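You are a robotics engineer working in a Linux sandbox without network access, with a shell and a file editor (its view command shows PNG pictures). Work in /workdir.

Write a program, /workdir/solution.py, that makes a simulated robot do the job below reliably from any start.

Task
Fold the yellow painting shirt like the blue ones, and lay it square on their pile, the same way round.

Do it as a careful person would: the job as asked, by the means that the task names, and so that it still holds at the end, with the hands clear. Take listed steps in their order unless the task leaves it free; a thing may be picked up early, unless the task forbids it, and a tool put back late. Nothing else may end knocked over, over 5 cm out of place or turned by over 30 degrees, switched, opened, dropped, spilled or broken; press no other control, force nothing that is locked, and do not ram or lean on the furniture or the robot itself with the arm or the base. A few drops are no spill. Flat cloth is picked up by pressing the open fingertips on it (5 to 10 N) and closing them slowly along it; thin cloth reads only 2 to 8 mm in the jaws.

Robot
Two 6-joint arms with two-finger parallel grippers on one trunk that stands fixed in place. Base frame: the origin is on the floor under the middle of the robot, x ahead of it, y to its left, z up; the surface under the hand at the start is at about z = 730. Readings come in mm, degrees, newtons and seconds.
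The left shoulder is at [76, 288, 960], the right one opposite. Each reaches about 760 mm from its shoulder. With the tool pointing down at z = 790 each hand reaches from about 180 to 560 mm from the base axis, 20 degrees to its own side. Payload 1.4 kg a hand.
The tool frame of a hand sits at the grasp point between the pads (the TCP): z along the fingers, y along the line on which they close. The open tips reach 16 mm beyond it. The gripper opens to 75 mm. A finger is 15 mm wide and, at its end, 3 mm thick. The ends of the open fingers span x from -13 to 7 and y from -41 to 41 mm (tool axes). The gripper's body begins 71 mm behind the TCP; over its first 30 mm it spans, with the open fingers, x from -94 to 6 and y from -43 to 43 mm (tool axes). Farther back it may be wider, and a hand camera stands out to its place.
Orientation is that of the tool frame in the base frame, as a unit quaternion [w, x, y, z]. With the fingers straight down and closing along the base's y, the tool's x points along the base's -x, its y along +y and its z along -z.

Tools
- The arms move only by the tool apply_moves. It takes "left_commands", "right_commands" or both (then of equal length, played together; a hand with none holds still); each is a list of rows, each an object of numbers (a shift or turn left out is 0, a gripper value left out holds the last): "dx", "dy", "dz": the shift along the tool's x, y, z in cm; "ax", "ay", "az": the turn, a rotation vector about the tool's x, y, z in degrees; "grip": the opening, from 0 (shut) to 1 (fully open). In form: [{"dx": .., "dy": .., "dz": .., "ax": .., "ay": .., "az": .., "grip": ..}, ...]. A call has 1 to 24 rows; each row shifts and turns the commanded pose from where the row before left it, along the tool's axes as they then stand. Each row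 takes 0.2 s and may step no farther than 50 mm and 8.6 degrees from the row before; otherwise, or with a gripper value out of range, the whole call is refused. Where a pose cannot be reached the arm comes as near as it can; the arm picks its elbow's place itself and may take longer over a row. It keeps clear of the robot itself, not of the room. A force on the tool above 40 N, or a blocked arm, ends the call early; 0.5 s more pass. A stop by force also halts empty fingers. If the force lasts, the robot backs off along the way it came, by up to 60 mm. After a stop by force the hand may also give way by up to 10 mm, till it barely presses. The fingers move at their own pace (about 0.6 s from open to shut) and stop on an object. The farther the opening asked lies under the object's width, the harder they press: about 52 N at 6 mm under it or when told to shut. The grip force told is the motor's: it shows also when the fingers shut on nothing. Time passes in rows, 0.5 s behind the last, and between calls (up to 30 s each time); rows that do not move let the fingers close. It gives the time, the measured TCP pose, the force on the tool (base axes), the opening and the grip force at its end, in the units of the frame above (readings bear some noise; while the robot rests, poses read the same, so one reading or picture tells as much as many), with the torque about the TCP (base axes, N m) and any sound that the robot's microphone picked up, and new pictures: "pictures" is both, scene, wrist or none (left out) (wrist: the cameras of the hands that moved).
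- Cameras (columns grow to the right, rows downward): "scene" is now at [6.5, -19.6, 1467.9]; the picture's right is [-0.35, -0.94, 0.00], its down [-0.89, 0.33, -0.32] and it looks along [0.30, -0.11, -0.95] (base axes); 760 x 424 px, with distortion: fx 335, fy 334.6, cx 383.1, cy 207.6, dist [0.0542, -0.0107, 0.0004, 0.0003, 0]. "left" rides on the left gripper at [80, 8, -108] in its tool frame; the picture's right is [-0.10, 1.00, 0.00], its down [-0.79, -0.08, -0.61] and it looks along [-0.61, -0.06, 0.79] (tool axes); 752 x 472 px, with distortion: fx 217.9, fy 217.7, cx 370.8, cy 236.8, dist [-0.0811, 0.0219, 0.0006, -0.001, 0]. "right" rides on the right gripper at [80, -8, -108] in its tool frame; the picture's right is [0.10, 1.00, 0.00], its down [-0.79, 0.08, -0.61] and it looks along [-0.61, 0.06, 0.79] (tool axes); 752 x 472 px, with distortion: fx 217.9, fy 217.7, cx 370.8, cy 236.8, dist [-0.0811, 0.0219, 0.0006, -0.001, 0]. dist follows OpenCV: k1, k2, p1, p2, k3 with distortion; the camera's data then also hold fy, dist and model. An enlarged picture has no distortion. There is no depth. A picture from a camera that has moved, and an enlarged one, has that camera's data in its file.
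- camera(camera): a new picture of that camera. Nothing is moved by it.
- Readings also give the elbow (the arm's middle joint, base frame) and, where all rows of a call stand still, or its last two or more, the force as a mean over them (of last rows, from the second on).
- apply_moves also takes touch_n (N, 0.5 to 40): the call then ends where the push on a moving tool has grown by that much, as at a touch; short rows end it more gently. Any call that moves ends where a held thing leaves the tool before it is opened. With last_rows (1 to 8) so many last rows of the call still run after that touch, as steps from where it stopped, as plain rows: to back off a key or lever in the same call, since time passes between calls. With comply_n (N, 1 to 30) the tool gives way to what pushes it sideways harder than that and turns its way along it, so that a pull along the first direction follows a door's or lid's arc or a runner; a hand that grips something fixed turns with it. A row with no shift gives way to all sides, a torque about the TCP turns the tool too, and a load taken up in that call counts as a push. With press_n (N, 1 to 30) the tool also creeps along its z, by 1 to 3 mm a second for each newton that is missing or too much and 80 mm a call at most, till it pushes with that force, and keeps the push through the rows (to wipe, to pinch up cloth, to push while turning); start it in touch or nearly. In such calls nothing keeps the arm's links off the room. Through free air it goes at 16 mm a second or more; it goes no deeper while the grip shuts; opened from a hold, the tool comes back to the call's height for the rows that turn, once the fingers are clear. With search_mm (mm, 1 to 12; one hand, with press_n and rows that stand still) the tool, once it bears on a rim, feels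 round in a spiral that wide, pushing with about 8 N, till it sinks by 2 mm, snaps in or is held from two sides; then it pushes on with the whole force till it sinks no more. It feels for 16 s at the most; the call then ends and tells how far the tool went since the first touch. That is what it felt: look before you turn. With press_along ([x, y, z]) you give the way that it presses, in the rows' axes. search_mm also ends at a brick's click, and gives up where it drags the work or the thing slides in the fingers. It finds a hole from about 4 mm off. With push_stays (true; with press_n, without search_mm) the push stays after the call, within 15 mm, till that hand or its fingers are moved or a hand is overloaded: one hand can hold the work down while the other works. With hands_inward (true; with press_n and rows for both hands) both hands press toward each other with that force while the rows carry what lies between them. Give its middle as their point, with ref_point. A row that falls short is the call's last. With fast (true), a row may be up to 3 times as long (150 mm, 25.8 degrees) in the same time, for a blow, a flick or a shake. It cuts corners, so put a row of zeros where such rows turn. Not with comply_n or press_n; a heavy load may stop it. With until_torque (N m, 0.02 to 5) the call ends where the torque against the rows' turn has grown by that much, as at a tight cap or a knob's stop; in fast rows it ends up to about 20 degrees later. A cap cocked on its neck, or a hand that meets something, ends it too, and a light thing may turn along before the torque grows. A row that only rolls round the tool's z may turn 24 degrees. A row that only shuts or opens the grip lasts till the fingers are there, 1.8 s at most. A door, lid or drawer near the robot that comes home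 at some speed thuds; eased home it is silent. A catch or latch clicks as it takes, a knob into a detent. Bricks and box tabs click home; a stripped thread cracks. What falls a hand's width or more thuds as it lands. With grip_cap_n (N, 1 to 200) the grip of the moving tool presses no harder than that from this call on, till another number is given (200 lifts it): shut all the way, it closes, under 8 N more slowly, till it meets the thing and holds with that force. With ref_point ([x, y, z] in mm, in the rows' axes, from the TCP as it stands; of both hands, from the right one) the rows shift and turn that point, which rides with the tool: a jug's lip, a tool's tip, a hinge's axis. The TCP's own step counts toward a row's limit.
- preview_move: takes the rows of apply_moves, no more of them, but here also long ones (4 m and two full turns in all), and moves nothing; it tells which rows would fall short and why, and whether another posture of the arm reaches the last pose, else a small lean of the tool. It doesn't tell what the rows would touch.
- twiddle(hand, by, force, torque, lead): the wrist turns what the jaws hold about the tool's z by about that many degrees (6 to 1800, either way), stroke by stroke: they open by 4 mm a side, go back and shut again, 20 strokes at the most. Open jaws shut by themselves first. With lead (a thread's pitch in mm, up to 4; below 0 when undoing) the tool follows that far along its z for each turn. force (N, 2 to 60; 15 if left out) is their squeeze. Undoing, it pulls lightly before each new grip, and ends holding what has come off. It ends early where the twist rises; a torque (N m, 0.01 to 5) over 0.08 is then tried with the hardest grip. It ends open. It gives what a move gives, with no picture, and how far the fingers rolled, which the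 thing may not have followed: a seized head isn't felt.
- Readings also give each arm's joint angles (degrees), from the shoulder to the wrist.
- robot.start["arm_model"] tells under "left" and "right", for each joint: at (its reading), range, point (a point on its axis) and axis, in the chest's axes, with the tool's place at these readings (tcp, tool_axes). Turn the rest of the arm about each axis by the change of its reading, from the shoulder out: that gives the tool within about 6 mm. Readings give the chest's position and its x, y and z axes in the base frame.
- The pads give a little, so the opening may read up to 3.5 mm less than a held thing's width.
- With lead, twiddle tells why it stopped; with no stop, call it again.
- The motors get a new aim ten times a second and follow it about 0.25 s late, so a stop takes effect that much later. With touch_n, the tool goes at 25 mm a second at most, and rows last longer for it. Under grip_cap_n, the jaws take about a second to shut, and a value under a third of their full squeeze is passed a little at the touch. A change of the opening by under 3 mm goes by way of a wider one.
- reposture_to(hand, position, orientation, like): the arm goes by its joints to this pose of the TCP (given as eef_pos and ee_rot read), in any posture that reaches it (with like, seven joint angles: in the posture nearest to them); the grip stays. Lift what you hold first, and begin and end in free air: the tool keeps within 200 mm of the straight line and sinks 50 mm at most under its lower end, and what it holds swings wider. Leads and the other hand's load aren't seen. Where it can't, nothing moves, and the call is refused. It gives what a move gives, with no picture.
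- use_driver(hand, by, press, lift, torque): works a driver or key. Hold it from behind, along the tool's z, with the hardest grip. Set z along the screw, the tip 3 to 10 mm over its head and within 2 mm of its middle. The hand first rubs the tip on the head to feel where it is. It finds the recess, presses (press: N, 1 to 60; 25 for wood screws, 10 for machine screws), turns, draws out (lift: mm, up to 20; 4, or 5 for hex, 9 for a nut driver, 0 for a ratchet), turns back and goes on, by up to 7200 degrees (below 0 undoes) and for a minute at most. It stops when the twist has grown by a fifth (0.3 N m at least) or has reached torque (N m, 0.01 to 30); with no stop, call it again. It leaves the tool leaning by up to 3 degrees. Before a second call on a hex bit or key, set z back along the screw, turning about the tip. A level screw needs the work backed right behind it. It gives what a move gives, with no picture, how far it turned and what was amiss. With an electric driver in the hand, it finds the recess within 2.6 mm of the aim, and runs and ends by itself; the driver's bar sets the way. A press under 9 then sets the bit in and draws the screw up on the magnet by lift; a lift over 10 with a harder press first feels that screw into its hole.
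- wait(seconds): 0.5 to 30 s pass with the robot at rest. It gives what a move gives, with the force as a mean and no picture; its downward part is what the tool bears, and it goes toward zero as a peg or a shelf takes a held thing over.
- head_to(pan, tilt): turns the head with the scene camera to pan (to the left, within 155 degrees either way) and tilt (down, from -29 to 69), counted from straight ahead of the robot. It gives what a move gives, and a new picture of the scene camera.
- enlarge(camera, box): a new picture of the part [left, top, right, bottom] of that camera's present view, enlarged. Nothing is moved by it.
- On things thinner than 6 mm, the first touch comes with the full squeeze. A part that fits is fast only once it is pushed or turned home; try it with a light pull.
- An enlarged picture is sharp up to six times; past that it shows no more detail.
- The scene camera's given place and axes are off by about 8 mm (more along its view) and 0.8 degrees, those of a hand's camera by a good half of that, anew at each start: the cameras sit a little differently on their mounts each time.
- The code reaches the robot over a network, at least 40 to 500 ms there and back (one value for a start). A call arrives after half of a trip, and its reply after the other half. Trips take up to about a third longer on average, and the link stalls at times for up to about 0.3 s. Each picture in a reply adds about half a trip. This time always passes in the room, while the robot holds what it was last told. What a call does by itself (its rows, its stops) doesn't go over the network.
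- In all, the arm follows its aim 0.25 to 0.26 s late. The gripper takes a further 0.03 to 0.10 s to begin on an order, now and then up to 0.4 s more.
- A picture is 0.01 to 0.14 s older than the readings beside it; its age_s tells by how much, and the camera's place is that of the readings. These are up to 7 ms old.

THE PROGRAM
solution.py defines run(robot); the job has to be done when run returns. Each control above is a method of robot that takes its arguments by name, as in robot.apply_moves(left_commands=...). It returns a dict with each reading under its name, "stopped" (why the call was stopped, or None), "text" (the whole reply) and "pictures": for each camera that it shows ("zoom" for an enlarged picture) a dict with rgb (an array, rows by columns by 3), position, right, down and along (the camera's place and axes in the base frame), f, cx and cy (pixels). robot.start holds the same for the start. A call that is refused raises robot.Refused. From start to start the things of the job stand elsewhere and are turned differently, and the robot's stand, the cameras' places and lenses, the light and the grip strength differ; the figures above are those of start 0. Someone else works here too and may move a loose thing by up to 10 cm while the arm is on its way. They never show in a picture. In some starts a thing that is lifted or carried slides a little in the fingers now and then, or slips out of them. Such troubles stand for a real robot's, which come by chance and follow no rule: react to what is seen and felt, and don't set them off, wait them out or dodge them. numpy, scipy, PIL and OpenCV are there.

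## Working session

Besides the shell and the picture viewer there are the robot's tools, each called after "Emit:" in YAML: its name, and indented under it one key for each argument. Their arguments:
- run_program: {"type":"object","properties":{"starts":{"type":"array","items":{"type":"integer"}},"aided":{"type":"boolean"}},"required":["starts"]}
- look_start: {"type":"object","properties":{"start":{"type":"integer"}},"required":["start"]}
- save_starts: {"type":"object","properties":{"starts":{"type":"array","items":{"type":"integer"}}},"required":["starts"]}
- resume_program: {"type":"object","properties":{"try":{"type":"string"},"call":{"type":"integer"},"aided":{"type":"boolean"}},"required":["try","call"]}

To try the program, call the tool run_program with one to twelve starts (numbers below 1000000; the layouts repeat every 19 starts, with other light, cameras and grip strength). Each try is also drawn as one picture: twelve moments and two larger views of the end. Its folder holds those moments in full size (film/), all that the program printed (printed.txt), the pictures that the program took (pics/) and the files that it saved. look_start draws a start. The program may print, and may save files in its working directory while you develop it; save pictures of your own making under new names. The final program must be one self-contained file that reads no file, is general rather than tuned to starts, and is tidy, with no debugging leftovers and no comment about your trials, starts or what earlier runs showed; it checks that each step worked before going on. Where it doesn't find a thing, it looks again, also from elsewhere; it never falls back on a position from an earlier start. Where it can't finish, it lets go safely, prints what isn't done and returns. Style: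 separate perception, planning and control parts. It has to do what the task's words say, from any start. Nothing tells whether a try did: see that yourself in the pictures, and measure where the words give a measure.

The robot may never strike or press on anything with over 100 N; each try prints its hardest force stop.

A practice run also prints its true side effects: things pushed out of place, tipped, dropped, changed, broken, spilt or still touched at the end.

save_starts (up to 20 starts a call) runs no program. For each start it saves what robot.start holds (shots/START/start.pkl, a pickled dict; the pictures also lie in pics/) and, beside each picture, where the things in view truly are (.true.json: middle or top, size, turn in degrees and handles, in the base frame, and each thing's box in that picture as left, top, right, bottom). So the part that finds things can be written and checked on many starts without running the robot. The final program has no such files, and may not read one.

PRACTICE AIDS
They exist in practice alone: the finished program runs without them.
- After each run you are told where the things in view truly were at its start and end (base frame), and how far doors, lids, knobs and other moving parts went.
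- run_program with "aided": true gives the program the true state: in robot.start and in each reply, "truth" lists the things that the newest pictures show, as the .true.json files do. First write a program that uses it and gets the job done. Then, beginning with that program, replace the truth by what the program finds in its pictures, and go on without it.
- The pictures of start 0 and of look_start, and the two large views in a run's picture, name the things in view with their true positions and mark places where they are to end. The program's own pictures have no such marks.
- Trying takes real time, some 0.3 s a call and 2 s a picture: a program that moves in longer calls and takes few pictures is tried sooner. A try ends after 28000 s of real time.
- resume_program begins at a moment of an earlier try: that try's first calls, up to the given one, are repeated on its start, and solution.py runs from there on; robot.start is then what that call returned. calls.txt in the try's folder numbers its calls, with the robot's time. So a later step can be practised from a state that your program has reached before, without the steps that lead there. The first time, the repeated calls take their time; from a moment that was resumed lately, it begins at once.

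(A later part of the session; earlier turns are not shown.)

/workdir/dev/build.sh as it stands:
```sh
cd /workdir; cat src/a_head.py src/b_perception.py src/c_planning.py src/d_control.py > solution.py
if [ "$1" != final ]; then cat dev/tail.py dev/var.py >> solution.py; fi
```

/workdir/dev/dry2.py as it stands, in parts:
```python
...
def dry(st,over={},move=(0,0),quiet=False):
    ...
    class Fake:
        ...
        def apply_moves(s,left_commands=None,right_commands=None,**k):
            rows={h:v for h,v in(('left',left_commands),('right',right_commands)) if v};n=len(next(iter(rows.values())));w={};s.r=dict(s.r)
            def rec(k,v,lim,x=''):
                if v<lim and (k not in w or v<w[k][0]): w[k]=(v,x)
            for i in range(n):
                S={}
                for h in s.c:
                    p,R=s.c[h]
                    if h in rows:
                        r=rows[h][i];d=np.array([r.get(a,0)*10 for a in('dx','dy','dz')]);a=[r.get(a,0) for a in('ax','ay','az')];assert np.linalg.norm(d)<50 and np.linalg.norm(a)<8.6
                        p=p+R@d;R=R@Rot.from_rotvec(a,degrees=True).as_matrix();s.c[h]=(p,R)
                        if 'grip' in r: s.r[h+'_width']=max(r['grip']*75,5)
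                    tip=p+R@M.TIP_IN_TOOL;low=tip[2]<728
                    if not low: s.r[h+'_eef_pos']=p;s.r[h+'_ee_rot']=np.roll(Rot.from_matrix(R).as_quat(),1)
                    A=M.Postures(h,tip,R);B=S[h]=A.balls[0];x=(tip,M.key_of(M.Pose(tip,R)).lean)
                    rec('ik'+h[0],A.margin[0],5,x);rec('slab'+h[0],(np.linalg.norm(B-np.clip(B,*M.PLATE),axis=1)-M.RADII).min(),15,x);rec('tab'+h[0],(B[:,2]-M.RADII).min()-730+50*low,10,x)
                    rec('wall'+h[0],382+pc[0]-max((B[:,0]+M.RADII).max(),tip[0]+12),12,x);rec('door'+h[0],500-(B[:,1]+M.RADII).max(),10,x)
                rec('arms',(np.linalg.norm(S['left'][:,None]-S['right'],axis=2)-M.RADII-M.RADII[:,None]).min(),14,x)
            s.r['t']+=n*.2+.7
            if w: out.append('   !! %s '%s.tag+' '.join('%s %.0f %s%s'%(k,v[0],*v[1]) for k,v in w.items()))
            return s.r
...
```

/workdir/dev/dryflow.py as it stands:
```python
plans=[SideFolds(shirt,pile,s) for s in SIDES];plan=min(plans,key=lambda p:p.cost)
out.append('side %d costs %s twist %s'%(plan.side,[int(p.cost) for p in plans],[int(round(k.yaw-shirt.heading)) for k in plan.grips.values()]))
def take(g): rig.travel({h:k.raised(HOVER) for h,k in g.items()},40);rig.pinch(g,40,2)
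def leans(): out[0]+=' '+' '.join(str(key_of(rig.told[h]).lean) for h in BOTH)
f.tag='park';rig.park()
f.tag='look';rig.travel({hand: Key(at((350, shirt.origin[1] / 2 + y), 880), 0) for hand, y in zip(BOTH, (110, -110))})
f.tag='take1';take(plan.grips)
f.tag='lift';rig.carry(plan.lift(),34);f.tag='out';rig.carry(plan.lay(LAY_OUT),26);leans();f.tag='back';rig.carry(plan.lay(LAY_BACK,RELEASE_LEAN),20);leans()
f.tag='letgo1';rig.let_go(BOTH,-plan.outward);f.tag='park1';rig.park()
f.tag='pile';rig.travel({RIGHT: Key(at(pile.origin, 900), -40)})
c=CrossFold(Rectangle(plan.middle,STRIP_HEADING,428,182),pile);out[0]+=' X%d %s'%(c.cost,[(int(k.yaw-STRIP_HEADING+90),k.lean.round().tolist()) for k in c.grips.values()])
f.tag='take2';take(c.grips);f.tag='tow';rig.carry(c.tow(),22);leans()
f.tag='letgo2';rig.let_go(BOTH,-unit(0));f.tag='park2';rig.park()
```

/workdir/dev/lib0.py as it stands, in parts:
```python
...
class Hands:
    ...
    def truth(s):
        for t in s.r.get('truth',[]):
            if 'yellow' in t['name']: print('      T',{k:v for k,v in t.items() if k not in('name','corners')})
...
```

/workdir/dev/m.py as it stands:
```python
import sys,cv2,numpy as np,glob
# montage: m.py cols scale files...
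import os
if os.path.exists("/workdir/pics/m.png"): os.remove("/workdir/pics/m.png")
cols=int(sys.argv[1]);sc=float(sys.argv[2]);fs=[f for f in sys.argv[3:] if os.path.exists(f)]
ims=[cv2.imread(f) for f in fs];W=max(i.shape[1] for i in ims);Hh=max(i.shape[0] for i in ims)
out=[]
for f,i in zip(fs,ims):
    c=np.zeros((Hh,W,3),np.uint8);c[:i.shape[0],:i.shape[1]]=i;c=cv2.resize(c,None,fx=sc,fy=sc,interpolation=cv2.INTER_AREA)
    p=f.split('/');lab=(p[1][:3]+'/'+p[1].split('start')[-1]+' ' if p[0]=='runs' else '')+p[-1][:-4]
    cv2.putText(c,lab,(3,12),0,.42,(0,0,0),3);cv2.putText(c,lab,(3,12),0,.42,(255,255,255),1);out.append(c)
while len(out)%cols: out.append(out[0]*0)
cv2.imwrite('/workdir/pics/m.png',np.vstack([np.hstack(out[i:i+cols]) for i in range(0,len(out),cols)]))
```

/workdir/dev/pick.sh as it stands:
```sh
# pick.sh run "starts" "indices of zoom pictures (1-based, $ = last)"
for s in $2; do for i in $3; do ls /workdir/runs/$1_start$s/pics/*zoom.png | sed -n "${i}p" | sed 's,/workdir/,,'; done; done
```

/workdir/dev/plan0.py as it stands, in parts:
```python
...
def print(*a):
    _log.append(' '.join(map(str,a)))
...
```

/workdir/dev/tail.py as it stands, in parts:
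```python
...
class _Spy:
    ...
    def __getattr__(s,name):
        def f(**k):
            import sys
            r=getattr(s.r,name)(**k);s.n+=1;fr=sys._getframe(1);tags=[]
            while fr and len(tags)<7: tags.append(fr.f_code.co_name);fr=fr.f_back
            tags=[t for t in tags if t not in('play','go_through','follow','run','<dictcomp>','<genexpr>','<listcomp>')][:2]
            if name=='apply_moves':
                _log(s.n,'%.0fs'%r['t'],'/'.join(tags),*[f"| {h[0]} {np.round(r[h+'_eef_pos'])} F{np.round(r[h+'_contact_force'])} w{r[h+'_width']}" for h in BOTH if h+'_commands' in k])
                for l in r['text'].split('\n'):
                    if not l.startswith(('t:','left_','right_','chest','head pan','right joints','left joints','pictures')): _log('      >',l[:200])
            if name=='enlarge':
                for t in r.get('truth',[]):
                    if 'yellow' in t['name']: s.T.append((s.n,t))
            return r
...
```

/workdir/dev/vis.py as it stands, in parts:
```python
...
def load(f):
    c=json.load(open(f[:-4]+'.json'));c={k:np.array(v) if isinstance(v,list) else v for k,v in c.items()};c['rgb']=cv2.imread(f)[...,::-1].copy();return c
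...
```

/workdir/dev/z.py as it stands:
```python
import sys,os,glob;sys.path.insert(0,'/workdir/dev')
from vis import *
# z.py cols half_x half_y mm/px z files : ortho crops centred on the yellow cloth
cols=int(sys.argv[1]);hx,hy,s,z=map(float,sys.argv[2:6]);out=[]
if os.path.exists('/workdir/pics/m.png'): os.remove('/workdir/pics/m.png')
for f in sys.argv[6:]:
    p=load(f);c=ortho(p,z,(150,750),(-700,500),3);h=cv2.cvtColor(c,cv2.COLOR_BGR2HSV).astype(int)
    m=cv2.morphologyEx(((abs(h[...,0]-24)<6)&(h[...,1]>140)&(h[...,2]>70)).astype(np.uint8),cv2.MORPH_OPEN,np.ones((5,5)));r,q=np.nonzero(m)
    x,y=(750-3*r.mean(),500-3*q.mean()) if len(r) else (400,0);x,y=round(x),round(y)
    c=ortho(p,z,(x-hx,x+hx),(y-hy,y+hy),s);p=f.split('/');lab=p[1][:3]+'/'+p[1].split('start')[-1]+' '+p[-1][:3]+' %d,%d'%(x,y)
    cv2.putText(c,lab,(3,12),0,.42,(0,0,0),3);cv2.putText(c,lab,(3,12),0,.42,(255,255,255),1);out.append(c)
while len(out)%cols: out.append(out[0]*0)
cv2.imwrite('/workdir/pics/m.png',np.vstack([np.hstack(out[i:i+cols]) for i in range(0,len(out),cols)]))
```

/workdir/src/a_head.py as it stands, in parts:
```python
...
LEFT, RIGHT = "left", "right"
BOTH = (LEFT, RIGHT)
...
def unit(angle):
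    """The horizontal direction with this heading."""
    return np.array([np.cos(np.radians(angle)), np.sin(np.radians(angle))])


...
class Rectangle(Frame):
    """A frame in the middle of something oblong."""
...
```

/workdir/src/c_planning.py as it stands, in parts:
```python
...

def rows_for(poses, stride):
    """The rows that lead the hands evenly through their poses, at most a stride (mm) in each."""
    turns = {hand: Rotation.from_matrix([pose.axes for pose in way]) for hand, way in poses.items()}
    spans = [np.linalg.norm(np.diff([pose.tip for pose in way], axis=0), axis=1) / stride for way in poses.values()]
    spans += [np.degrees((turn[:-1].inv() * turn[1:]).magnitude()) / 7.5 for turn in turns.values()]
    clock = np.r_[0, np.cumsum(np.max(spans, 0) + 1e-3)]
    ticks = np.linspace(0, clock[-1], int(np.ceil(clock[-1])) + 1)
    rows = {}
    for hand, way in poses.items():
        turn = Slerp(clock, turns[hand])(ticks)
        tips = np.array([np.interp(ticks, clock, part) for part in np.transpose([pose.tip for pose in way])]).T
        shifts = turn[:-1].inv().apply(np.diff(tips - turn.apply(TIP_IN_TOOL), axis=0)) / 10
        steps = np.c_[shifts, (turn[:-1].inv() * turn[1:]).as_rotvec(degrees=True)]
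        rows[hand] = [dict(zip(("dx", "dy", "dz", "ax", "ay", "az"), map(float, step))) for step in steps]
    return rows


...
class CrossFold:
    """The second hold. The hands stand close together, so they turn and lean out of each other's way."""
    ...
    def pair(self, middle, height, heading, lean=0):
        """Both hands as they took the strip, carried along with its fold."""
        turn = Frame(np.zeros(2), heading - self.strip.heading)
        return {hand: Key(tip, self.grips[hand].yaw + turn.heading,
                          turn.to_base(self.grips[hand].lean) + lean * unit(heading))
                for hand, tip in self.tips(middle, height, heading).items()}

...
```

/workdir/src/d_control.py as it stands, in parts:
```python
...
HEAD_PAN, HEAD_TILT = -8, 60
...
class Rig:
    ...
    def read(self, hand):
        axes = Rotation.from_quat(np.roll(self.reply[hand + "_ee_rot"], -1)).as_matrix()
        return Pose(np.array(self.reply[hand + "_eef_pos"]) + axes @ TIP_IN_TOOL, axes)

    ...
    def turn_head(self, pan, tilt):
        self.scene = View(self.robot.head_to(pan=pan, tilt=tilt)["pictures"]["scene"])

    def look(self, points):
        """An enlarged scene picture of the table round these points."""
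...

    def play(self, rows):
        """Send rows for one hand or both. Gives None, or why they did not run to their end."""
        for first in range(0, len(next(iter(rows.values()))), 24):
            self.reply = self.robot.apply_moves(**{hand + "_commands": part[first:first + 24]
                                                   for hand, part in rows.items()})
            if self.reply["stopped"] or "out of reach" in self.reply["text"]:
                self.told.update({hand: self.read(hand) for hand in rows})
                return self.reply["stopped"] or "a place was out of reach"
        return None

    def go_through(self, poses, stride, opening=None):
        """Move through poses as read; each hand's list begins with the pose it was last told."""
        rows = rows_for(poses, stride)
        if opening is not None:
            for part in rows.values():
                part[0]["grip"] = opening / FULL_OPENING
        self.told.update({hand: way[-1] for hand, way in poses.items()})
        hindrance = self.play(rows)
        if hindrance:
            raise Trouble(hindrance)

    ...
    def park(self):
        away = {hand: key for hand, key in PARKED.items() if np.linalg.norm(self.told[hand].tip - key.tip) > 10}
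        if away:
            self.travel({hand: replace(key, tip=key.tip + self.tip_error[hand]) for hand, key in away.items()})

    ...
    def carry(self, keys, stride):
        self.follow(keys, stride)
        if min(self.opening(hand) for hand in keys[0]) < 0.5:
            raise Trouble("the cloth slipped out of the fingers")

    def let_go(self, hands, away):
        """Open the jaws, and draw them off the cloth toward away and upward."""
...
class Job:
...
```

Emit:
run_program:
  starts: [3,5,8,12,13,17]
  aided: true

```text
start 3: the program ran to its end; ended at 100 s after 46 calls; force stops 0; side effects: none; picture: runs/013_start3/film.png
truly, at the start (base frame, mm): yellow painting shirt middle [490.0, 10.0, 732.0], its own corners (two of the hem, then the upper outer ends) [[261.0, 180.0, 732.0], [256.0, -153.0, 732.0], [601.0, -244.0, 733.0], [608.0, 260.0, 733.0]], the middle of its top edge [693.0, 7.0, 732.0], 100% lying open; folded painting shirt middle [358.0, -483.0, 761.0], turned -89.0 degrees; folded painting shirt middle [356.0, -480.0, 740.0], turned -91.0 degrees
truly, at the end (base frame, mm): yellow painting shirt middle [342.0, -498.0, 784.0], its own corners (two of the hem, then the upper outer ends) [[433.0, -447.0, 775.0], [412.0, -607.0, 766.0], [408.0, -466.0, 778.0], [405.0, -535.0, 787.0]], the middle of its top edge [454.0, -505.0, 759.0], 30% lying open; folded painting shirt middle [330.0, -501.0, 761.0], turned -102.0 degrees; folded painting shirt middle [347.0, -491.0, 740.0], turned -96.0 degrees

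start 5: the program ran to its end; ended at 84 s after 34 calls; force stops 0; side effects: class shirt is still touched; picture: runs/013_start5/film.png
truly, at the start (base frame, mm): yellow painting shirt middle [488.0, 107.0, 732.0], its own corners (two of the hem, then the upper outer ends) [[242.0, 251.0, 732.0], [274.0, -80.0, 732.0], [626.0, -133.0, 733.0], [578.0, 369.0, 733.0]], the middle of its top edge [690.0, 127.0, 732.0], 100% lying open; folded painting shirt middle [408.0, -383.0, 761.0], turned -89.0 degrees; folded painting shirt middle [406.0, -380.0, 740.0], turned -91.0 degrees
truly, at the end (base frame, mm): yellow painting shirt middle [356.0, 71.0, 737.0], its own corners (two of the hem, then the upper outer ends) [[267.0, -132.0, 732.0], [317.0, -150.0, 731.0], [354.0, 193.0, 731.0], [409.0, 189.0, 736.0]], the middle of its top edge [403.0, 257.0, 732.0], 55% lying open; folded painting shirt middle [406.0, -380.0, 740.0], turned -91.0 degrees; folded painting shirt middle [408.0, -383.0, 761.0], turned -89.0 degrees
truly, parts that move: door lever turns from 0 (shut) to 40 (open) degrees: -0 at the start, -0 to -0 on the way, -0 at the end
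^^^^^^^^^^^^^^^^^^^^^^^^^^^^^^^^^^^^^^^^^^^^^^^^^^^^^^^^^^^^^^^^^
                     for hand, aim in aims.items()}, 12)
                     ^^^^^^^^^^^^^^^^^^^^^^^^^^^^^^^^^^^
  File "solution.py", line 739, in go_through
    raise Trouble(hindrance)
<run_path>.Trouble: a place was out of reach

start 8: the program ran to its end; ended at 105 s after 50 calls; force stops 0; side effects: none; picture: runs/013_start8/film.png
truly, at the start (base frame, mm): yellow painting shirt middle [461.0, 57.0, 732.0], its own corners (two of the hem, then the upper outer ends) [[225.0, 217.0, 732.0], [235.0, -116.0, 732.0], [583.0, -192.0, 733.0], [568.0, 312.0, 733.0]], the middle of its top edge [664.0, 63.0, 732.0], 100% lying open; folded painting shirt middle [358.0, -383.0, 761.0], turned -89.0 degrees; folded painting shirt middle [356.0, -380.0, 740.0], turned -91.0 degrees
truly, at the end (base frame, mm): yellow painting shirt middle [322.0, -380.0, 782.0], its own corners (two of the hem, then the upper outer ends) [[396.0, -293.0, 770.0], [409.0, -496.0, 760.0], [383.0, -337.0, 778.0], [372.0, -418.0, 790.0]], the middle of its top edge [447.0, -379.0, 773.0], 33% lying open; folded painting shirt middle [356.0, -385.0, 761.0], turned -90.0 degrees; folded painting shirt middle [356.0, -380.0, 740.0], turned -92.0 degrees
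truly, parts that move: door lever turns from 0 (shut) to 40 (open) degrees: -0 at the start, -0 to -0 on the way, -0 at the end

start 12: the program ran to its end; ended at 88 s after 46 calls; force stops 0; side effects: none; picture: runs/013_start12/film.png
truly, at the start (base frame, mm): yellow painting shirt middle [443.0, -54.0, 732.0], its own corners (two of the hem, then the upper outer ends) [[187.0, 71.0, 732.0], [243.0, -257.0, 732.0], [599.0, -283.0, 733.0], [513.0, 214.0, 733.0]], the middle of its top edge [643.0, -20.0, 732.0], 100% lying open; folded painting shirt middle [358.0, -483.0, 761.0], turned -89.0 degrees; folded painting shirt middle [356.0, -480.0, 740.0], turned -91.0 degrees
truly, at the end (base frame, mm): yellow painting shirt middle [334.0, -480.0, 784.0], its own corners (two of the hem, then the upper outer ends) [[393.0, -395.0, 748.0], [396.0, -507.0, 783.0], [414.0, -467.0, 776.0], [389.0, -513.0, 790.0]], the middle of its top edge [448.0, -495.0, 768.0], 29% lying open; folded painting shirt middle [325.0, -507.0, 761.0], turned -101.0 degrees; folded painting shirt middle [344.0, -494.0, 740.0], turned -96.0 degrees
truly, parts that move: door lever turns from 0 (shut) to 40 (open) degrees: -0 at the start, -0 to -0 on the way, -0 at the end

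start 13: the program ran to its end; ended at 100 s after 43 calls; force stops 0; side effects: class shirt is still touched; picture: runs/013_start13/film.png
truly, at the start (base frame, mm): yellow painting shirt middle [414.0, 172.0, 732.0], its own corners (two of the hem, then the upper outer ends) [[190.0, 347.0, 732.0], [176.0, 15.0, 732.0], [519.0, -85.0, 733.0], [539.0, 419.0, 733.0]], the middle of its top edge [617.0, 163.0, 732.0], 100% lying open; folded painting shirt middle [308.0, -333.0, 761.0], turned -89.0 degrees; folded painting shirt middle [306.0, -330.0, 740.0], turned -91.0 degrees
truly, at the end (base frame, mm): yellow painting shirt middle [270.0, -333.0, 788.0], its own corners (two of the hem, then the upper outer ends) [[368.0, -294.0, 779.0], [338.0, -387.0, 783.0], [321.0, -299.0, 799.0], [312.0, -354.0, 776.0]], the middle of its top edge [381.0, -341.0, 773.0], 25% lying open; folded painting shirt middle [304.0, -336.0, 761.0], turned -89.0 degrees; folded painting shirt middle [306.0, -330.0, 740.0], turned -91.0 degrees
  self.go_through(plan_route(self.told, self.as_read(keys), self.pile), stride, opening)
    ~~~~~~~~~~~~~~~^^^^^^^^^^^^^^^^^^^^^^^^^^^^^^^^^^^^^^^^^^^^^^^^^^^^^^^^^^^^^^^^^^^^^^^
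  File "solution.py", line 739, in go_through
    raise Trouble(hindrance)
<run_path>.Trouble: a place was out of reach

start 17: the program ran to its end; ended at 102 s after 46 calls; force stops 0; side effects: none; picture: runs/013_start17/film.png
truly, at the start (base frame, mm): yellow painting shirt middle [460.0, 156.0, 732.0], its own corners (two of the hem, then the upper outer ends) [[240.0, 336.0, 732.0], [219.0, 4.0, 732.0], [559.0, -103.0, 733.0], [590.0, 400.0, 733.0]], the middle of its top edge [663.0, 143.0, 732.0], 100% lying open; folded painting shirt middle [358.0, -333.0, 761.0], turned -89.0 degrees; folded painting shirt middle [356.0, -330.0, 740.0], turned -91.0 degrees
truly, at the end (base frame, mm): yellow painting shirt middle [314.0, -318.0, 782.0], its own corners (two of the hem, then the upper outer ends) [[397.0, -259.0, 781.0], [398.0, -354.0, 781.0], [339.0, -282.0, 793.0], [399.0, -303.0, 779.0]], the middle of its top edge [428.0, -330.0, 773.0], 29% lying open; folded painting shirt middle [358.0, -333.0, 761.0], turned -89.0 degrees; folded painting shirt middle [356.0, -330.0, 740.0], turned -91.0 degrees
```

```bash
cd /workdir && grep -H "Y \[\|  >" runs/013*/log.txt | cut -c6-200; python3 dev/z.py 4 160 235 1.4 750 $(sh dev/pick.sh 013 "3 5 8 12 13 17" '4 $')
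```

```text
013_start12/log.txt:     fit_rectangle Y [374.5   3.7] h76.4 417x194
013_start13/log.txt:     fit_rectangle Y [488.8 106.2] h85.4 414x184
013_start13/log.txt:      > right hand out of reach, approached as far as the arm can: row 1 (row 1: the arm would meet the robot's body; short by 4.0 mm and 0.0 degrees)
013_start17/log.txt:     fit_rectangle Y [483.5 108.6] h85.4 421x186
013_start3/log.txt:     fit_rectangle Y [368.4   2.2] h78.8 427x188
013_start5/log.txt:     fit_rectangle Y [366.1  55.3] h73.9 423x193
013_start5/log.txt:      > right hand out of reach, approached as far as the arm can: row 1 (row 1: the arm would meet the other arm; short by 7.0 mm and 1.0 degrees)
013_start8/log.txt:     fit_rectangle Y [364.1  45.6] h76.2 423x190
```

View /workdir/pics/m.png

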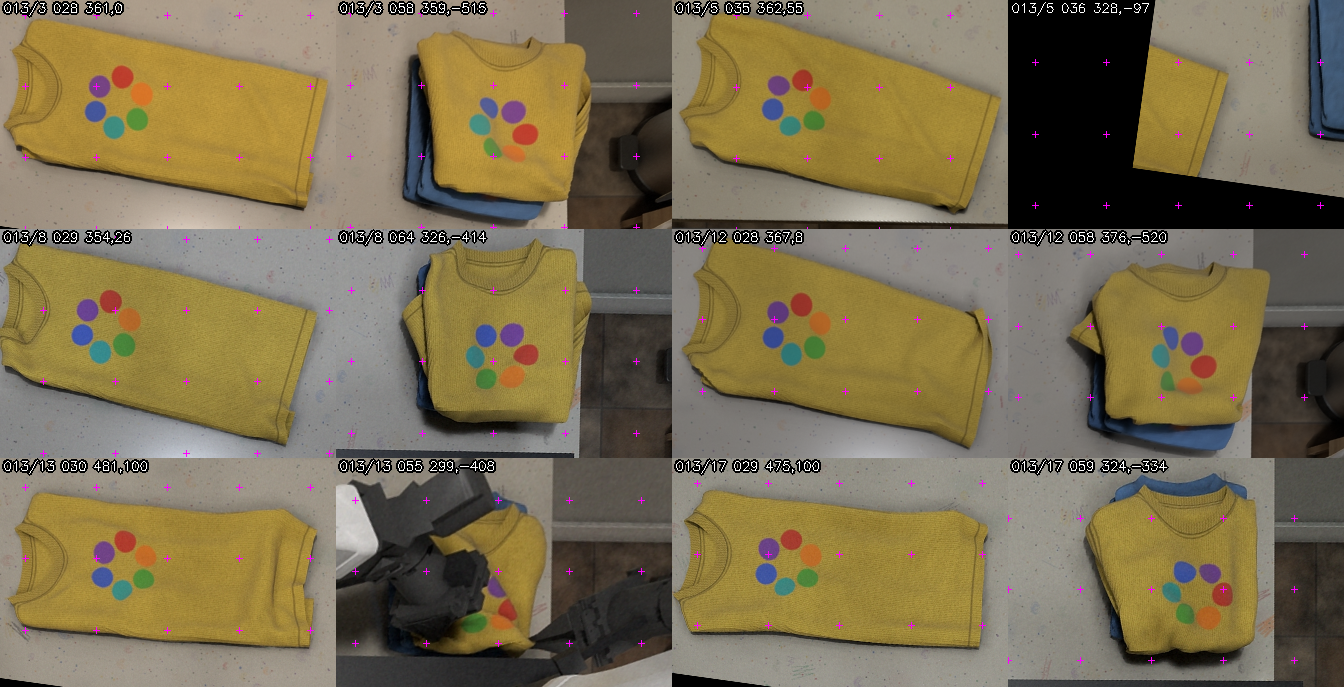

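```bash
cd /workdir && python3 dev/m.py 5 0.36 $(sh dev/pick.sh 013 "3 8 12 17" '6 7 8 9 10'); for s in 12 17; do sed -n '/_STATE/,$p' runs/013_start$s/log.txt | cut -c1-150; done
```

```text
_STATE= [[6.6, -0.9, -11.6], [[3.5, -5.3, 1.6], [-7.0, 3.8, 1.2]], [[20.6, -1.9, -3.6], [24.9, -9.6, 0.5]], [[-0.009, -0.004, 0.003], [-0.012, -0.014,
     fit_rectangle B [ 370.5 -485.4] h-0.1 213x177
24 50s travel/fold_across | r [ 343. -477.  918.] F[-4.  1.  1.] w75.0
     locate_hand [-1.   9.6  0.4] [-0.  -0.  -0.9] q1.00
     fit_rectangle Y [374.5   3.7] h76.4 417x194
26 55s travel/take | l [276.  19. 823.] F[-5.  5. -1.] w43.8 | r [424. -16. 818.] F[-10.  -5.   0.] w44.0
     locate_hand [0.1 3.5 0.2] [ 0.  -0.   0.3] q1.00
     locate_hand [-2.3  1.8 -0.3] [ 0.  -0.  -0.3] q0.93
29 58s press/pinch | l [280.  14. 752.] F[-1.  2.  3.] w43.8 | r [427. -15. 752.] F[-9. -4.  5.] w44.0
30 59s press/pinch | l [279.  13. 752.] F[-1.  2.  5.] w43.8 | r [426. -16. 752.] F[-6. -3.  5.] w43.8
31 62s shut/pinch | l [279.  15. 752.] F[ 1. -2.  5.] w5.4 | r [422. -15. 752.] F[ 1. -1.  5.] w3.5
32 62s shut/pinch | l [280.  16. 762.] F[-2.  2. -1.] w5.4 | r [420. -15. 758.] F[ 9.  2. -3.] w3.5
33 66s carry/fold_across | l [ 342. -126.  838.] F[-2.  7. -0.] w5.4 | r [ 488. -121.  838.] F[-11.  -1.  -0.] w3.4
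35 68s carry/fold_across | l [ 399. -249.  828.] F[-3. 10.  2.] w5.3 | r [ 537. -220.  833.] F[5. 1. 0.] w3.4
37 72s carry/fold_across | l [ 391. -343.  845.] F[-4. 11.  3.] w5.1 | r [ 509. -424.  852.] F[-10.   6.  -1.] w3.0
39 74s carry/fold_across | l [ 349. -386.  833.] F[0. 0. 0.] w5.1 | r [ 415. -517.  842.] F[ 4. -3. -0.] w3.0
41 77s carry/fold_across | l [ 256. -408.  817.] F[  4. -11.  -2.] w5.1 | r [ 238. -556.  816.] F[2. 7. 2.] w2.9
43 79s let_go/fold_across | l [ 242. -405.  808.] F[-5. 16.  3.] w28.2 | r [ 229. -563.  815.] F[ 1. -2. -0.] w27.8
44 81s let_go/fold_across | l [ 241. -364.  878.] F[ 2. -7. -2.] w28.2 | r [ 208. -576.  910.] F[ 0.  0. -3.] w27.8
45 88s travel/park | l [265. 360. 981.] F[-2. -2. -3.] w28.2 | r [ 162. -540.  983.] F[ 1. -1.  1.] w27.8
_STATE= [[-0.4, 0.0, 0.6], [[3.7, 6.0, -3.3], [-1.3, 6.4, 5.4]], [[-8.8, 0.2, -5.1], [-8.2, -0.9, 0.0]], [[0.017, 0.043, 0.027], [0.009, -0.027, -0.02
     fit_rectangle B [ 335.5 -335. ] h0.2 213x178
24 60s travel/fold_across | r [ 340. -330.  917.] F[-0. -0.  2.] w74.8
     locate_hand [-2.6  1.   0.5] [-0.  -0.   1.1] q1.00
     fit_rectangle Y [483.5 108.6] h85.4 421x186
26 65s travel/take | l [410. 110. 820.] F[-2.  2.  3.] w43.7 | r [546.  90. 809.] F[-9. -9.  1.] w43.7
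     locate_hand [ 0.2  5.8 -0.1] [ 0.   0.  -0.3] q1.00
     locate_hand [-14.8 -17.5  -0.4] [-0.   0.  -2.1] q0.89
29 68s press/pinch | l [411. 102. 752.] F[1. 0. 7.] w43.7 | r [568. 115. 753.] F[-6. -4.  6.] w43.7
30 69s press/pinch | l [411. 102. 751.] F[-2.  0.  2.] w43.7 | r [568. 114. 752.] F[-10.  -8.   8.] w43.7
31 76s shut/pinch | l [412. 105. 751.] F[ 0. -1.  4.] w4.1 | r [566. 117. 752.] F[1. 1. 6.] w3.8
32 77s shut/pinch | l [410. 105. 759.] F[-1. -0. -2.] w3.9 | r [564. 115. 756.] F[-5. -4.  2.] w3.8
33 81s carry/fold_across | l [392. -63. 875.] F[-2.  6. -1.] w3.9 | r [543. -74. 869.] F[ 6.  3. -0.] w3.8
35 84s carry/fold_across | l [ 377. -188.  854.] F[-5. 11.  0.] w3.9 | r [ 526. -211.  846.] F[-3.  1. -1.] w3.8
37 87s carry/fold_across | l [ 346. -241.  846.] F[-6. 12.  0.] w3.8 | r [ 449. -329.  839.] F[-0. -0.  0.] w3.6
39 89s carry/fold_across | l [ 312. -265.  835.] F[-4.  8.  0.] w3.8 | r [ 371. -378.  831.] F[ 6.  0. -1.] w3.6
41 92s carry/fold_across | l [ 236. -277.  811.] F[-7. 11.  4.] w3.6 | r [ 244. -394.  812.] F[ 3.  2. -1.] w3.5
43 93s let_go/fold_across | l [ 228. -276.  811.] F[-8. 11.  2.] w27.6 | r [ 231. -396.  813.] F[-2.  2. -1.] w27.4
44 96s let_go/fold_across | l [ 248. -240.  876.] F[-5.  5. -0.] w27.6 | r [ 235. -375.  910.] F[-5. -1. -3.] w27.4
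45 101s travel/park | l [268. 359. 981.] F[3. 2. 0.] w27.6 | r [ 158. -536.  979.] F[ 2. -3.  3.] w27.4
```

View /workdir/pics/m.png

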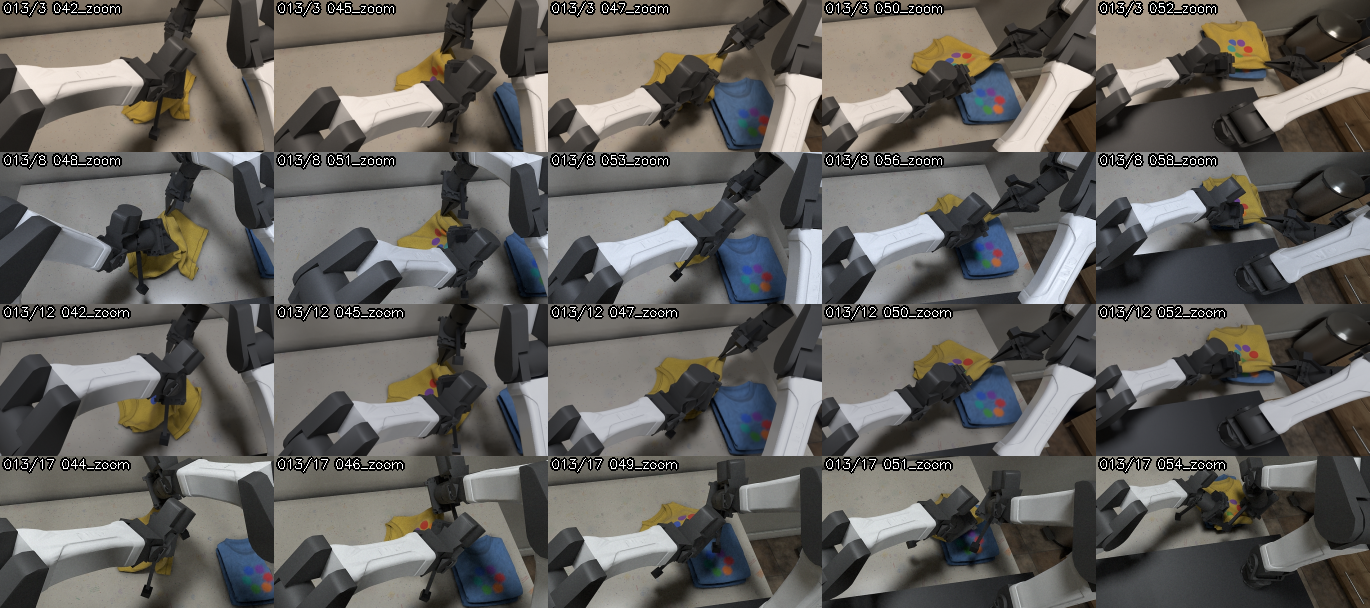

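```bash
cd /workdir && python3 - <<'EOF'
import cv2,numpy as np
o=[]
for f,cx,cy in (('8/pics/048',.68,.62),('12/pics/042',.58,.68),('3/pics/042',.6,.68),('3/pics/050',.5,.42),('3/pics/052',.52,.35),('12/pics/052',.52,.35)):
    im=cv2.imread(f'runs/013_start{f}_zoom.png');h,w=im.shape[:2];x,y=int(cx*w),int(cy*h);c=cv2.getRectSubPix(im,(340,270),(x,y));o.append(cv2.resize(c,None,fx=1.3,fy=1.3,interpolation=cv2.INTER_CUBIC))
cv2.imwrite('pics/m.png',np.vstack([np.hstack(o[:3]),np.hstack(o[3:])]))
EOF
cat runs/013_start3/calls.txt | sed -n 20,36p | tr '\n' ';'; grep -n "_STATE\|locate_hand\|B \[" runs/013_start3/log.txt | tail -6
```

```text
20 49.9 s apply_moves;21 50.0 s enlarge;22 50.3 s enlarge;23 50.4 s enlarge;24 52.4 s apply_moves;25 52.5 s camera;26 56.9 s apply_moves;27 57.0 s camera;28 57.4 s camera;29 59.7 s apply_moves;30 60.5 s apply_moves;31 72.3 s apply_moves;32 73.5 s apply_moves;33 77.0 s apply_moves;34 77.1 s enlarge;35 79.5 s apply_moves;36 79.6 s enlarge;24:     fit_rectangle B [ 347.9 -462.8] h1.2 208x173
25:_STATE= [[5.7, -0.8, -9.9], [[4.5, -4.1, 2.7], [2.8, -1.3, -5.5]], [[-2.9, 25.9, -2.7], [-0.7, 16.2, 2.4]], [[-0.011, 0.009, 0.027], [0.005, -0.014, 0.022]]]
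26:     fit_rectangle B [ 348.1 -463.8] h0.8 210x175
28:     locate_hand [4.5 7.9 0.1] [ 0. -0.  0.] q1.00
31:     locate_hand [ 3.  -3.8 -0. ] [ 0.   0.  -0.2] q0.86
32:     locate_hand [ 5.5 -2.8 -0.6] [ 0.  -0.  -0.4] q0.94
```

View /workdir/pics/m.png

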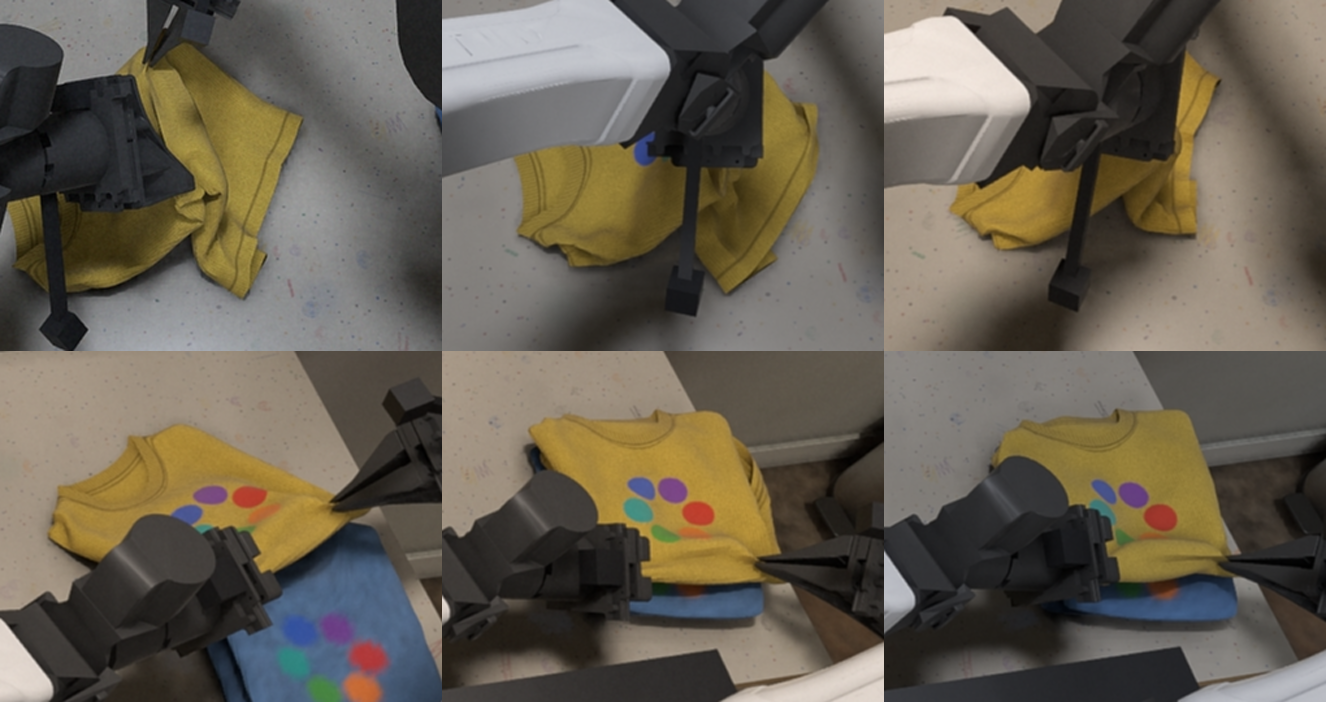

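```bash
cd /workdir && cat > dev/tr.py <<'EOF'
import sys,pickle,numpy as np,glob,re
np.set_printoptions(precision=0,suppress=True,linewidth=200)
for d in sys.argv[1:]:
    T=pickle.load(open(d+'/truth.pkl','rb'));print(d);last=None
    for n,t,*p in T:
        c=np.array(t['own_corners']).astype(int)
        if t['lies_open']>.95 or (last is not None and abs(c-last).max()<2): continue
        last=c;print(' ',n,'hem',c[0],c[1],'d%.0f'%np.linalg.norm(c[0]-c[1]),'slv',c[2],c[3],'neck',np.array(t['neck']).astype(int),'top',int(t['top_z']),*p)
EOF
python3 dev/tr.py runs/013_start{3,8,12,13,17}
```

```text
runs/013_start3
  21 hem [ 287 -221  732] [ 348 -225  731] d61 slv [345 124 731] [437 106 735] neck [408 194 732] top 754
  34 hem [ 365 -193  732] [ 419 -186  732] d54 slv [379 -84 731] [460 -65 737] neck [422  13 732] top 869
  36 hem [ 418 -263  732] [ 474 -265  732] d56 slv [ 432 -195  731] [ 509 -171  738] neck [ 459 -100  732] top 873
  38 hem [ 434 -323  732] [ 478 -348  732] d51 slv [ 470 -291  731] [ 542 -322  735] neck [ 545 -241  732] top 844
  40 hem [ 438 -379  732] [ 501 -430  732] d81 slv [ 473 -369  736] [ 519 -427  737] neck [ 553 -366  732] top 835
  42 hem [ 433 -447  775] [ 412 -607  766] d162 slv [ 408 -466  778] [ 405 -535  787] neck [ 455 -505  759] top 811
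runs/013_start8
  21 hem [ 266 -152  732] [ 343 -164  732] d78 slv [337 182 731] [432 168 736] neck [407 255 732] top 760
  38 hem [ 304 -100  732] [ 391 -119  732] d89 slv [335  34 731] [427  58 735] neck [369 129 732] top 845
  40 hem [ 338 -110  731] [ 443 -154  732] d114 slv [386 -58 731] [472 -21 736] neck [403  41 732] top 845
  42 hem [ 396 -166  731] [ 474 -239  732] d107 slv [ 454 -187  731] [ 531 -230  737] neck [ 537 -137  732] top 862
  44 hem [ 415 -210  731] [ 505 -323  731] d144 slv [ 450 -260  733] [ 500 -323  757] neck [ 535 -252  732] top 855
  46 hem [ 397 -293  771] [ 409 -497  762] d205 slv [ 383 -338  778] [ 372 -419  790] neck [ 448 -381  773] top 828
  50 hem [ 396 -293  770] [ 409 -496  760] d204 slv [ 383 -337  778] [ 372 -418  790] neck [ 447 -379  773] top 805
runs/013_start12
  21 hem [ 253 -186  732] [ 336 -185  731] d83 slv [353 152 731] [411 137 737] neck [400 212 732] top 765
  34 hem [ 287 -156  732] [ 376 -178  732] d92 slv [376 -26 731] [435 -25 736] neck [404  43 732] top 845
  36 hem [ 345 -238  732] [ 433 -270  731] d94 slv [ 413 -145  731] [ 472 -136  737] neck [430 -73 732] top 840
  38 hem [ 375 -295  732] [ 460 -338  731] d95 slv [ 468 -286  731] [ 517 -319  737] neck [ 528 -244  732] top 860
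  40 hem [ 399 -319  732] [ 474 -399  748] d111 slv [ 479 -362  731] [ 499 -412  748] neck [ 534 -361  732] top 845
  42 hem [ 394 -396  748] [ 396 -507  783] d116 slv [ 415 -467  776] [ 389 -514  790] neck [ 448 -495  768] top 823
runs/013_start13
  21 hem [446 -96 732] [517 -65 732] d77 slv [452 250 741] [548 225 731] neck [497 323 732] top 768
  34 hem [ 443 -100  732] [518 -70 732] d81 slv [430  16 737] [505 -22 731] neck [487  84 732] top 832
  36 hem [ 407 -235  732] [ 486 -221  732] d80 slv [ 408 -135  738] [ 475 -180  733] neck [472 -75 732] top 847
  38 hem [ 400 -242  735] [ 463 -278  732] d73 slv [ 411 -200  756] [ 449 -258  746] neck [ 487 -193  732] top 847
  40 hem [ 419 -234  741] [ 439 -320  756] d90 slv [ 389 -239  784] [ 413 -299  778] neck [ 446 -262  732] top 837
  42 hem [ 367 -294  779] [ 338 -387  783] d97 slv [ 320 -300  800] [ 312 -355  776] neck [ 381 -341  773] top 836
runs/013_start17
  21 hem [459 -94 732] [522 -76 732] d66 slv [451 244 736] [545 254 731] neck [511 320 732] top 765
  34 hem [439 -97 732] [ 508 -114  731] d71 slv [447 -23 741] [508 -16 731] neck [517  65 732] top 871
  36 hem [ 431 -179  732] [ 493 -207  731] d68 slv [ 443 -121  744] [ 503 -112  731] neck [520 -46 732] top 849
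  38 hem [ 421 -224  732] [ 467 -258  731] d57 slv [ 441 -192  757] [ 498 -193  731] neck [ 538 -175  732] top 847
  40 hem [ 438 -228  732] [ 489 -282  752] d77 slv [ 419 -233  784] [ 470 -245  750] neck [ 501 -256  732] top 837
  42 hem [ 397 -260  781] [ 398 -354  781] d94 slv [ 339 -283  796] [ 399 -303  779] neck [ 428 -330  773] top 825
  46 hem [ 397 -259  781] [ 398 -354  781] d95 slv [ 339 -282  793] [ 399 -303  779] neck [ 428 -330  773] top 806
```

```bash
cd /workdir && python3 - <<'EOF'
s=open('src/c_planning.py').read()
s=s.replace("magnitude()) / 7.5 for","magnitude()) / turn_stride for").replace("def rows_for(poses, stride):","def rows_for(poses, stride, turn_stride):")
open('src/c_planning.py','w').write(s)
s=open('src/d_control.py').read()
s=s.replace("def play(self, rows):","def play(self, rows, fast=False):").replace("self.robot.apply_moves(**{hand","self.robot.apply_moves(fast=fast, **{hand")
s=s.replace("        rows = rows_for(poses, stride)\n","        fast = stride > 46\n        rows = rows_for(poses, stride, 20 if fast else 7.5)\n").replace("hindrance = self.play(rows)","hindrance = self.play(rows, fast)")
open('src/d_control.py','w').write(s)
s=open('dev/tail.py').read()
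s=s.replace("s.T.append((s.n,t))","s.T.append((s.n,t,[(u['centre'][:2],u['yaw']) for u in r['truth'] if 'folded' in u['name'] and u['centre'][2]>750]))")
open('dev/tail.py','w').write(s)
EOF
sed -i 's/assert np.linalg.norm(d)<50 and np.linalg.norm(a)<8.6/assert np.linalg.norm(d)<50*(1+2*k.get("fast",0)) and np.linalg.norm(a)<8.6*(1+2*k.get("fast",0))/' dev/dry2.py
cat > dev/var.py <<'EOF'
_VARIANTS={}
def _run(robot):
    job=Job(robot);rig=job.rig;rig.turn_head(HEAD_PAN,HEAD_TILT)
    rig.tip_error={LEFT:np.array([0.1,22.1,-2.7]),RIGHT:np.array([4.8,13.4,1.8])}
    rig.pile=Rectangle(np.array([349.1,-474.5]),0.8,210,175)
    plan=CrossFold(Rectangle(np.array([368.4,2.2]),78.8,427,188),rig.pile)
    P=lambda d,h:plan.pair(plan.first-d*unit(90),h,78.8)
    rig.carry([P(0,60)],22)
    rig.carry([P(5,120),P(30,200),P(110,185),P(180,115),P(230,50)],90)
    rig.look([(220,-300),(560,100)])
    rig.carry([P(245,20)],20)
    rig.let_go(BOTH,-unit(79));rig.park();rig.look([(220,-300),(560,100)])
EOF
sh dev/build.sh
```

```text
(no output)
```

Emit:
resume_program:
  try: "013_start3"
  call: 32
  aided: true

```text
start 3: the program ran to its end; ended at 90 s after 9 calls; force stops 0; side effects: none; picture: runs/014_start3/film.png
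truly, at the start (base frame, mm): yellow painting shirt middle [490.0, 10.0, 732.0], its own corners (two of the hem, then the upper outer ends) [[261.0, 180.0, 732.0], [256.0, -153.0, 732.0], [601.0, -244.0, 733.0], [608.0, 260.0, 733.0]], the middle of its top edge [693.0, 7.0, 732.0], 100% lying open; folded painting shirt middle [358.0, -483.0, 761.0], turned -89.0 degrees; folded painting shirt middle [356.0, -480.0, 740.0], turned -91.0 degrees
truly, at the end (base frame, mm): yellow painting shirt middle [370.0, -191.0, 741.0], its own corners (two of the hem, then the upper outer ends) [[294.0, -101.0, 734.0], [529.0, -153.0, 742.0], [356.0, -136.0, 736.0], [316.0, -96.0, 731.0]], the middle of its top edge [389.0, -66.0, 732.0], 38% lying open; folded painting shirt middle [358.0, -483.0, 761.0], turned -89.0 degrees; folded painting shirt middle [356.0, -480.0, 740.0], turned -91.0 degrees
truly, parts that move: door lever turns from 0 (shut) to 40 (open) degrees: -0 at the start, -0 to -0 on the way, -0 at the end
```

```bash
cd /workdir; ls runs | tail -1; d=runs/$(ls runs | tail -1); cut -c1-150 $d/log.txt; python3 dev/tr.py $d; python3 dev/z.py 2 170 200 0.9 745 $(ls $d/pics/*zoom.png | tail -2)
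```

```text
014_start3
layout 12 {}
2 76s carry/_run | l [296. -13. 811.] F[ 0. -0. -2.] w4.0 | r [432. -39. 802.] F[10.  4. -4.] w4.3
3 79s carry/_run | l [ 295. -234.  798.] F[-7. 14. -0.] w4.0 | r [ 432. -267.  800.] F[-9.  2.  0.] w4.3
5 80s carry/_run | l [ 297. -253.  779.] F[-3.  4.  3.] w4.0 | r [ 434. -281.  772.] F[-8.  0.  2.] w4.3
6 82s let_go/_run | l [ 294. -261.  774.] F[ 2. -1.  0.] w27.9 | r [ 436. -291.  772.] F[ 6. -1. -1.] w28.5
7 84s let_go/_run | l [ 291. -231.  863.] F[  6. -10.  -1.] w27.9 | r [ 442. -307.  869.] F[ 8. -1. -0.] w28.5
8 89s travel/park | l [264. 360. 983.] F[-4. -1. -2.] w27.9 | r [ 160. -538.  977.] F[ 2. -5.  2.] w28.5
runs/014_start3
  4 hem [ 295 -101  734] [ 529 -153  742] d240 slv [ 356 -136  736] [316 -96 731] neck [389 -66 732] top 794 [([358.0, -483.0], -89.0)]
```

View /workdir/pics/m.png

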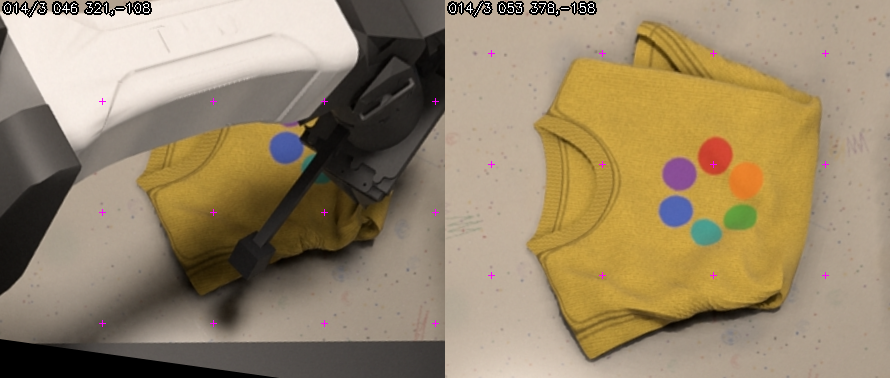

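```bash
cd /workdir && python3 - <<'EOF'
import cv2,glob,numpy as np
o=[]
for d in ['003_start0','004_start3','005_start3','005_start4','005_start8']:
    r=[]
    for f in sorted(glob.glob(f'runs/{d}/film/*'))[4:]:
        im=cv2.imread(f);r.append(cv2.resize(im[100:340,150:470],(172,129),interpolation=cv2.INTER_AREA))
    o.append(np.hstack(r))
cv2.imwrite('pics/m.png',np.vstack(o))
EOF
```

```text
(no output)
```

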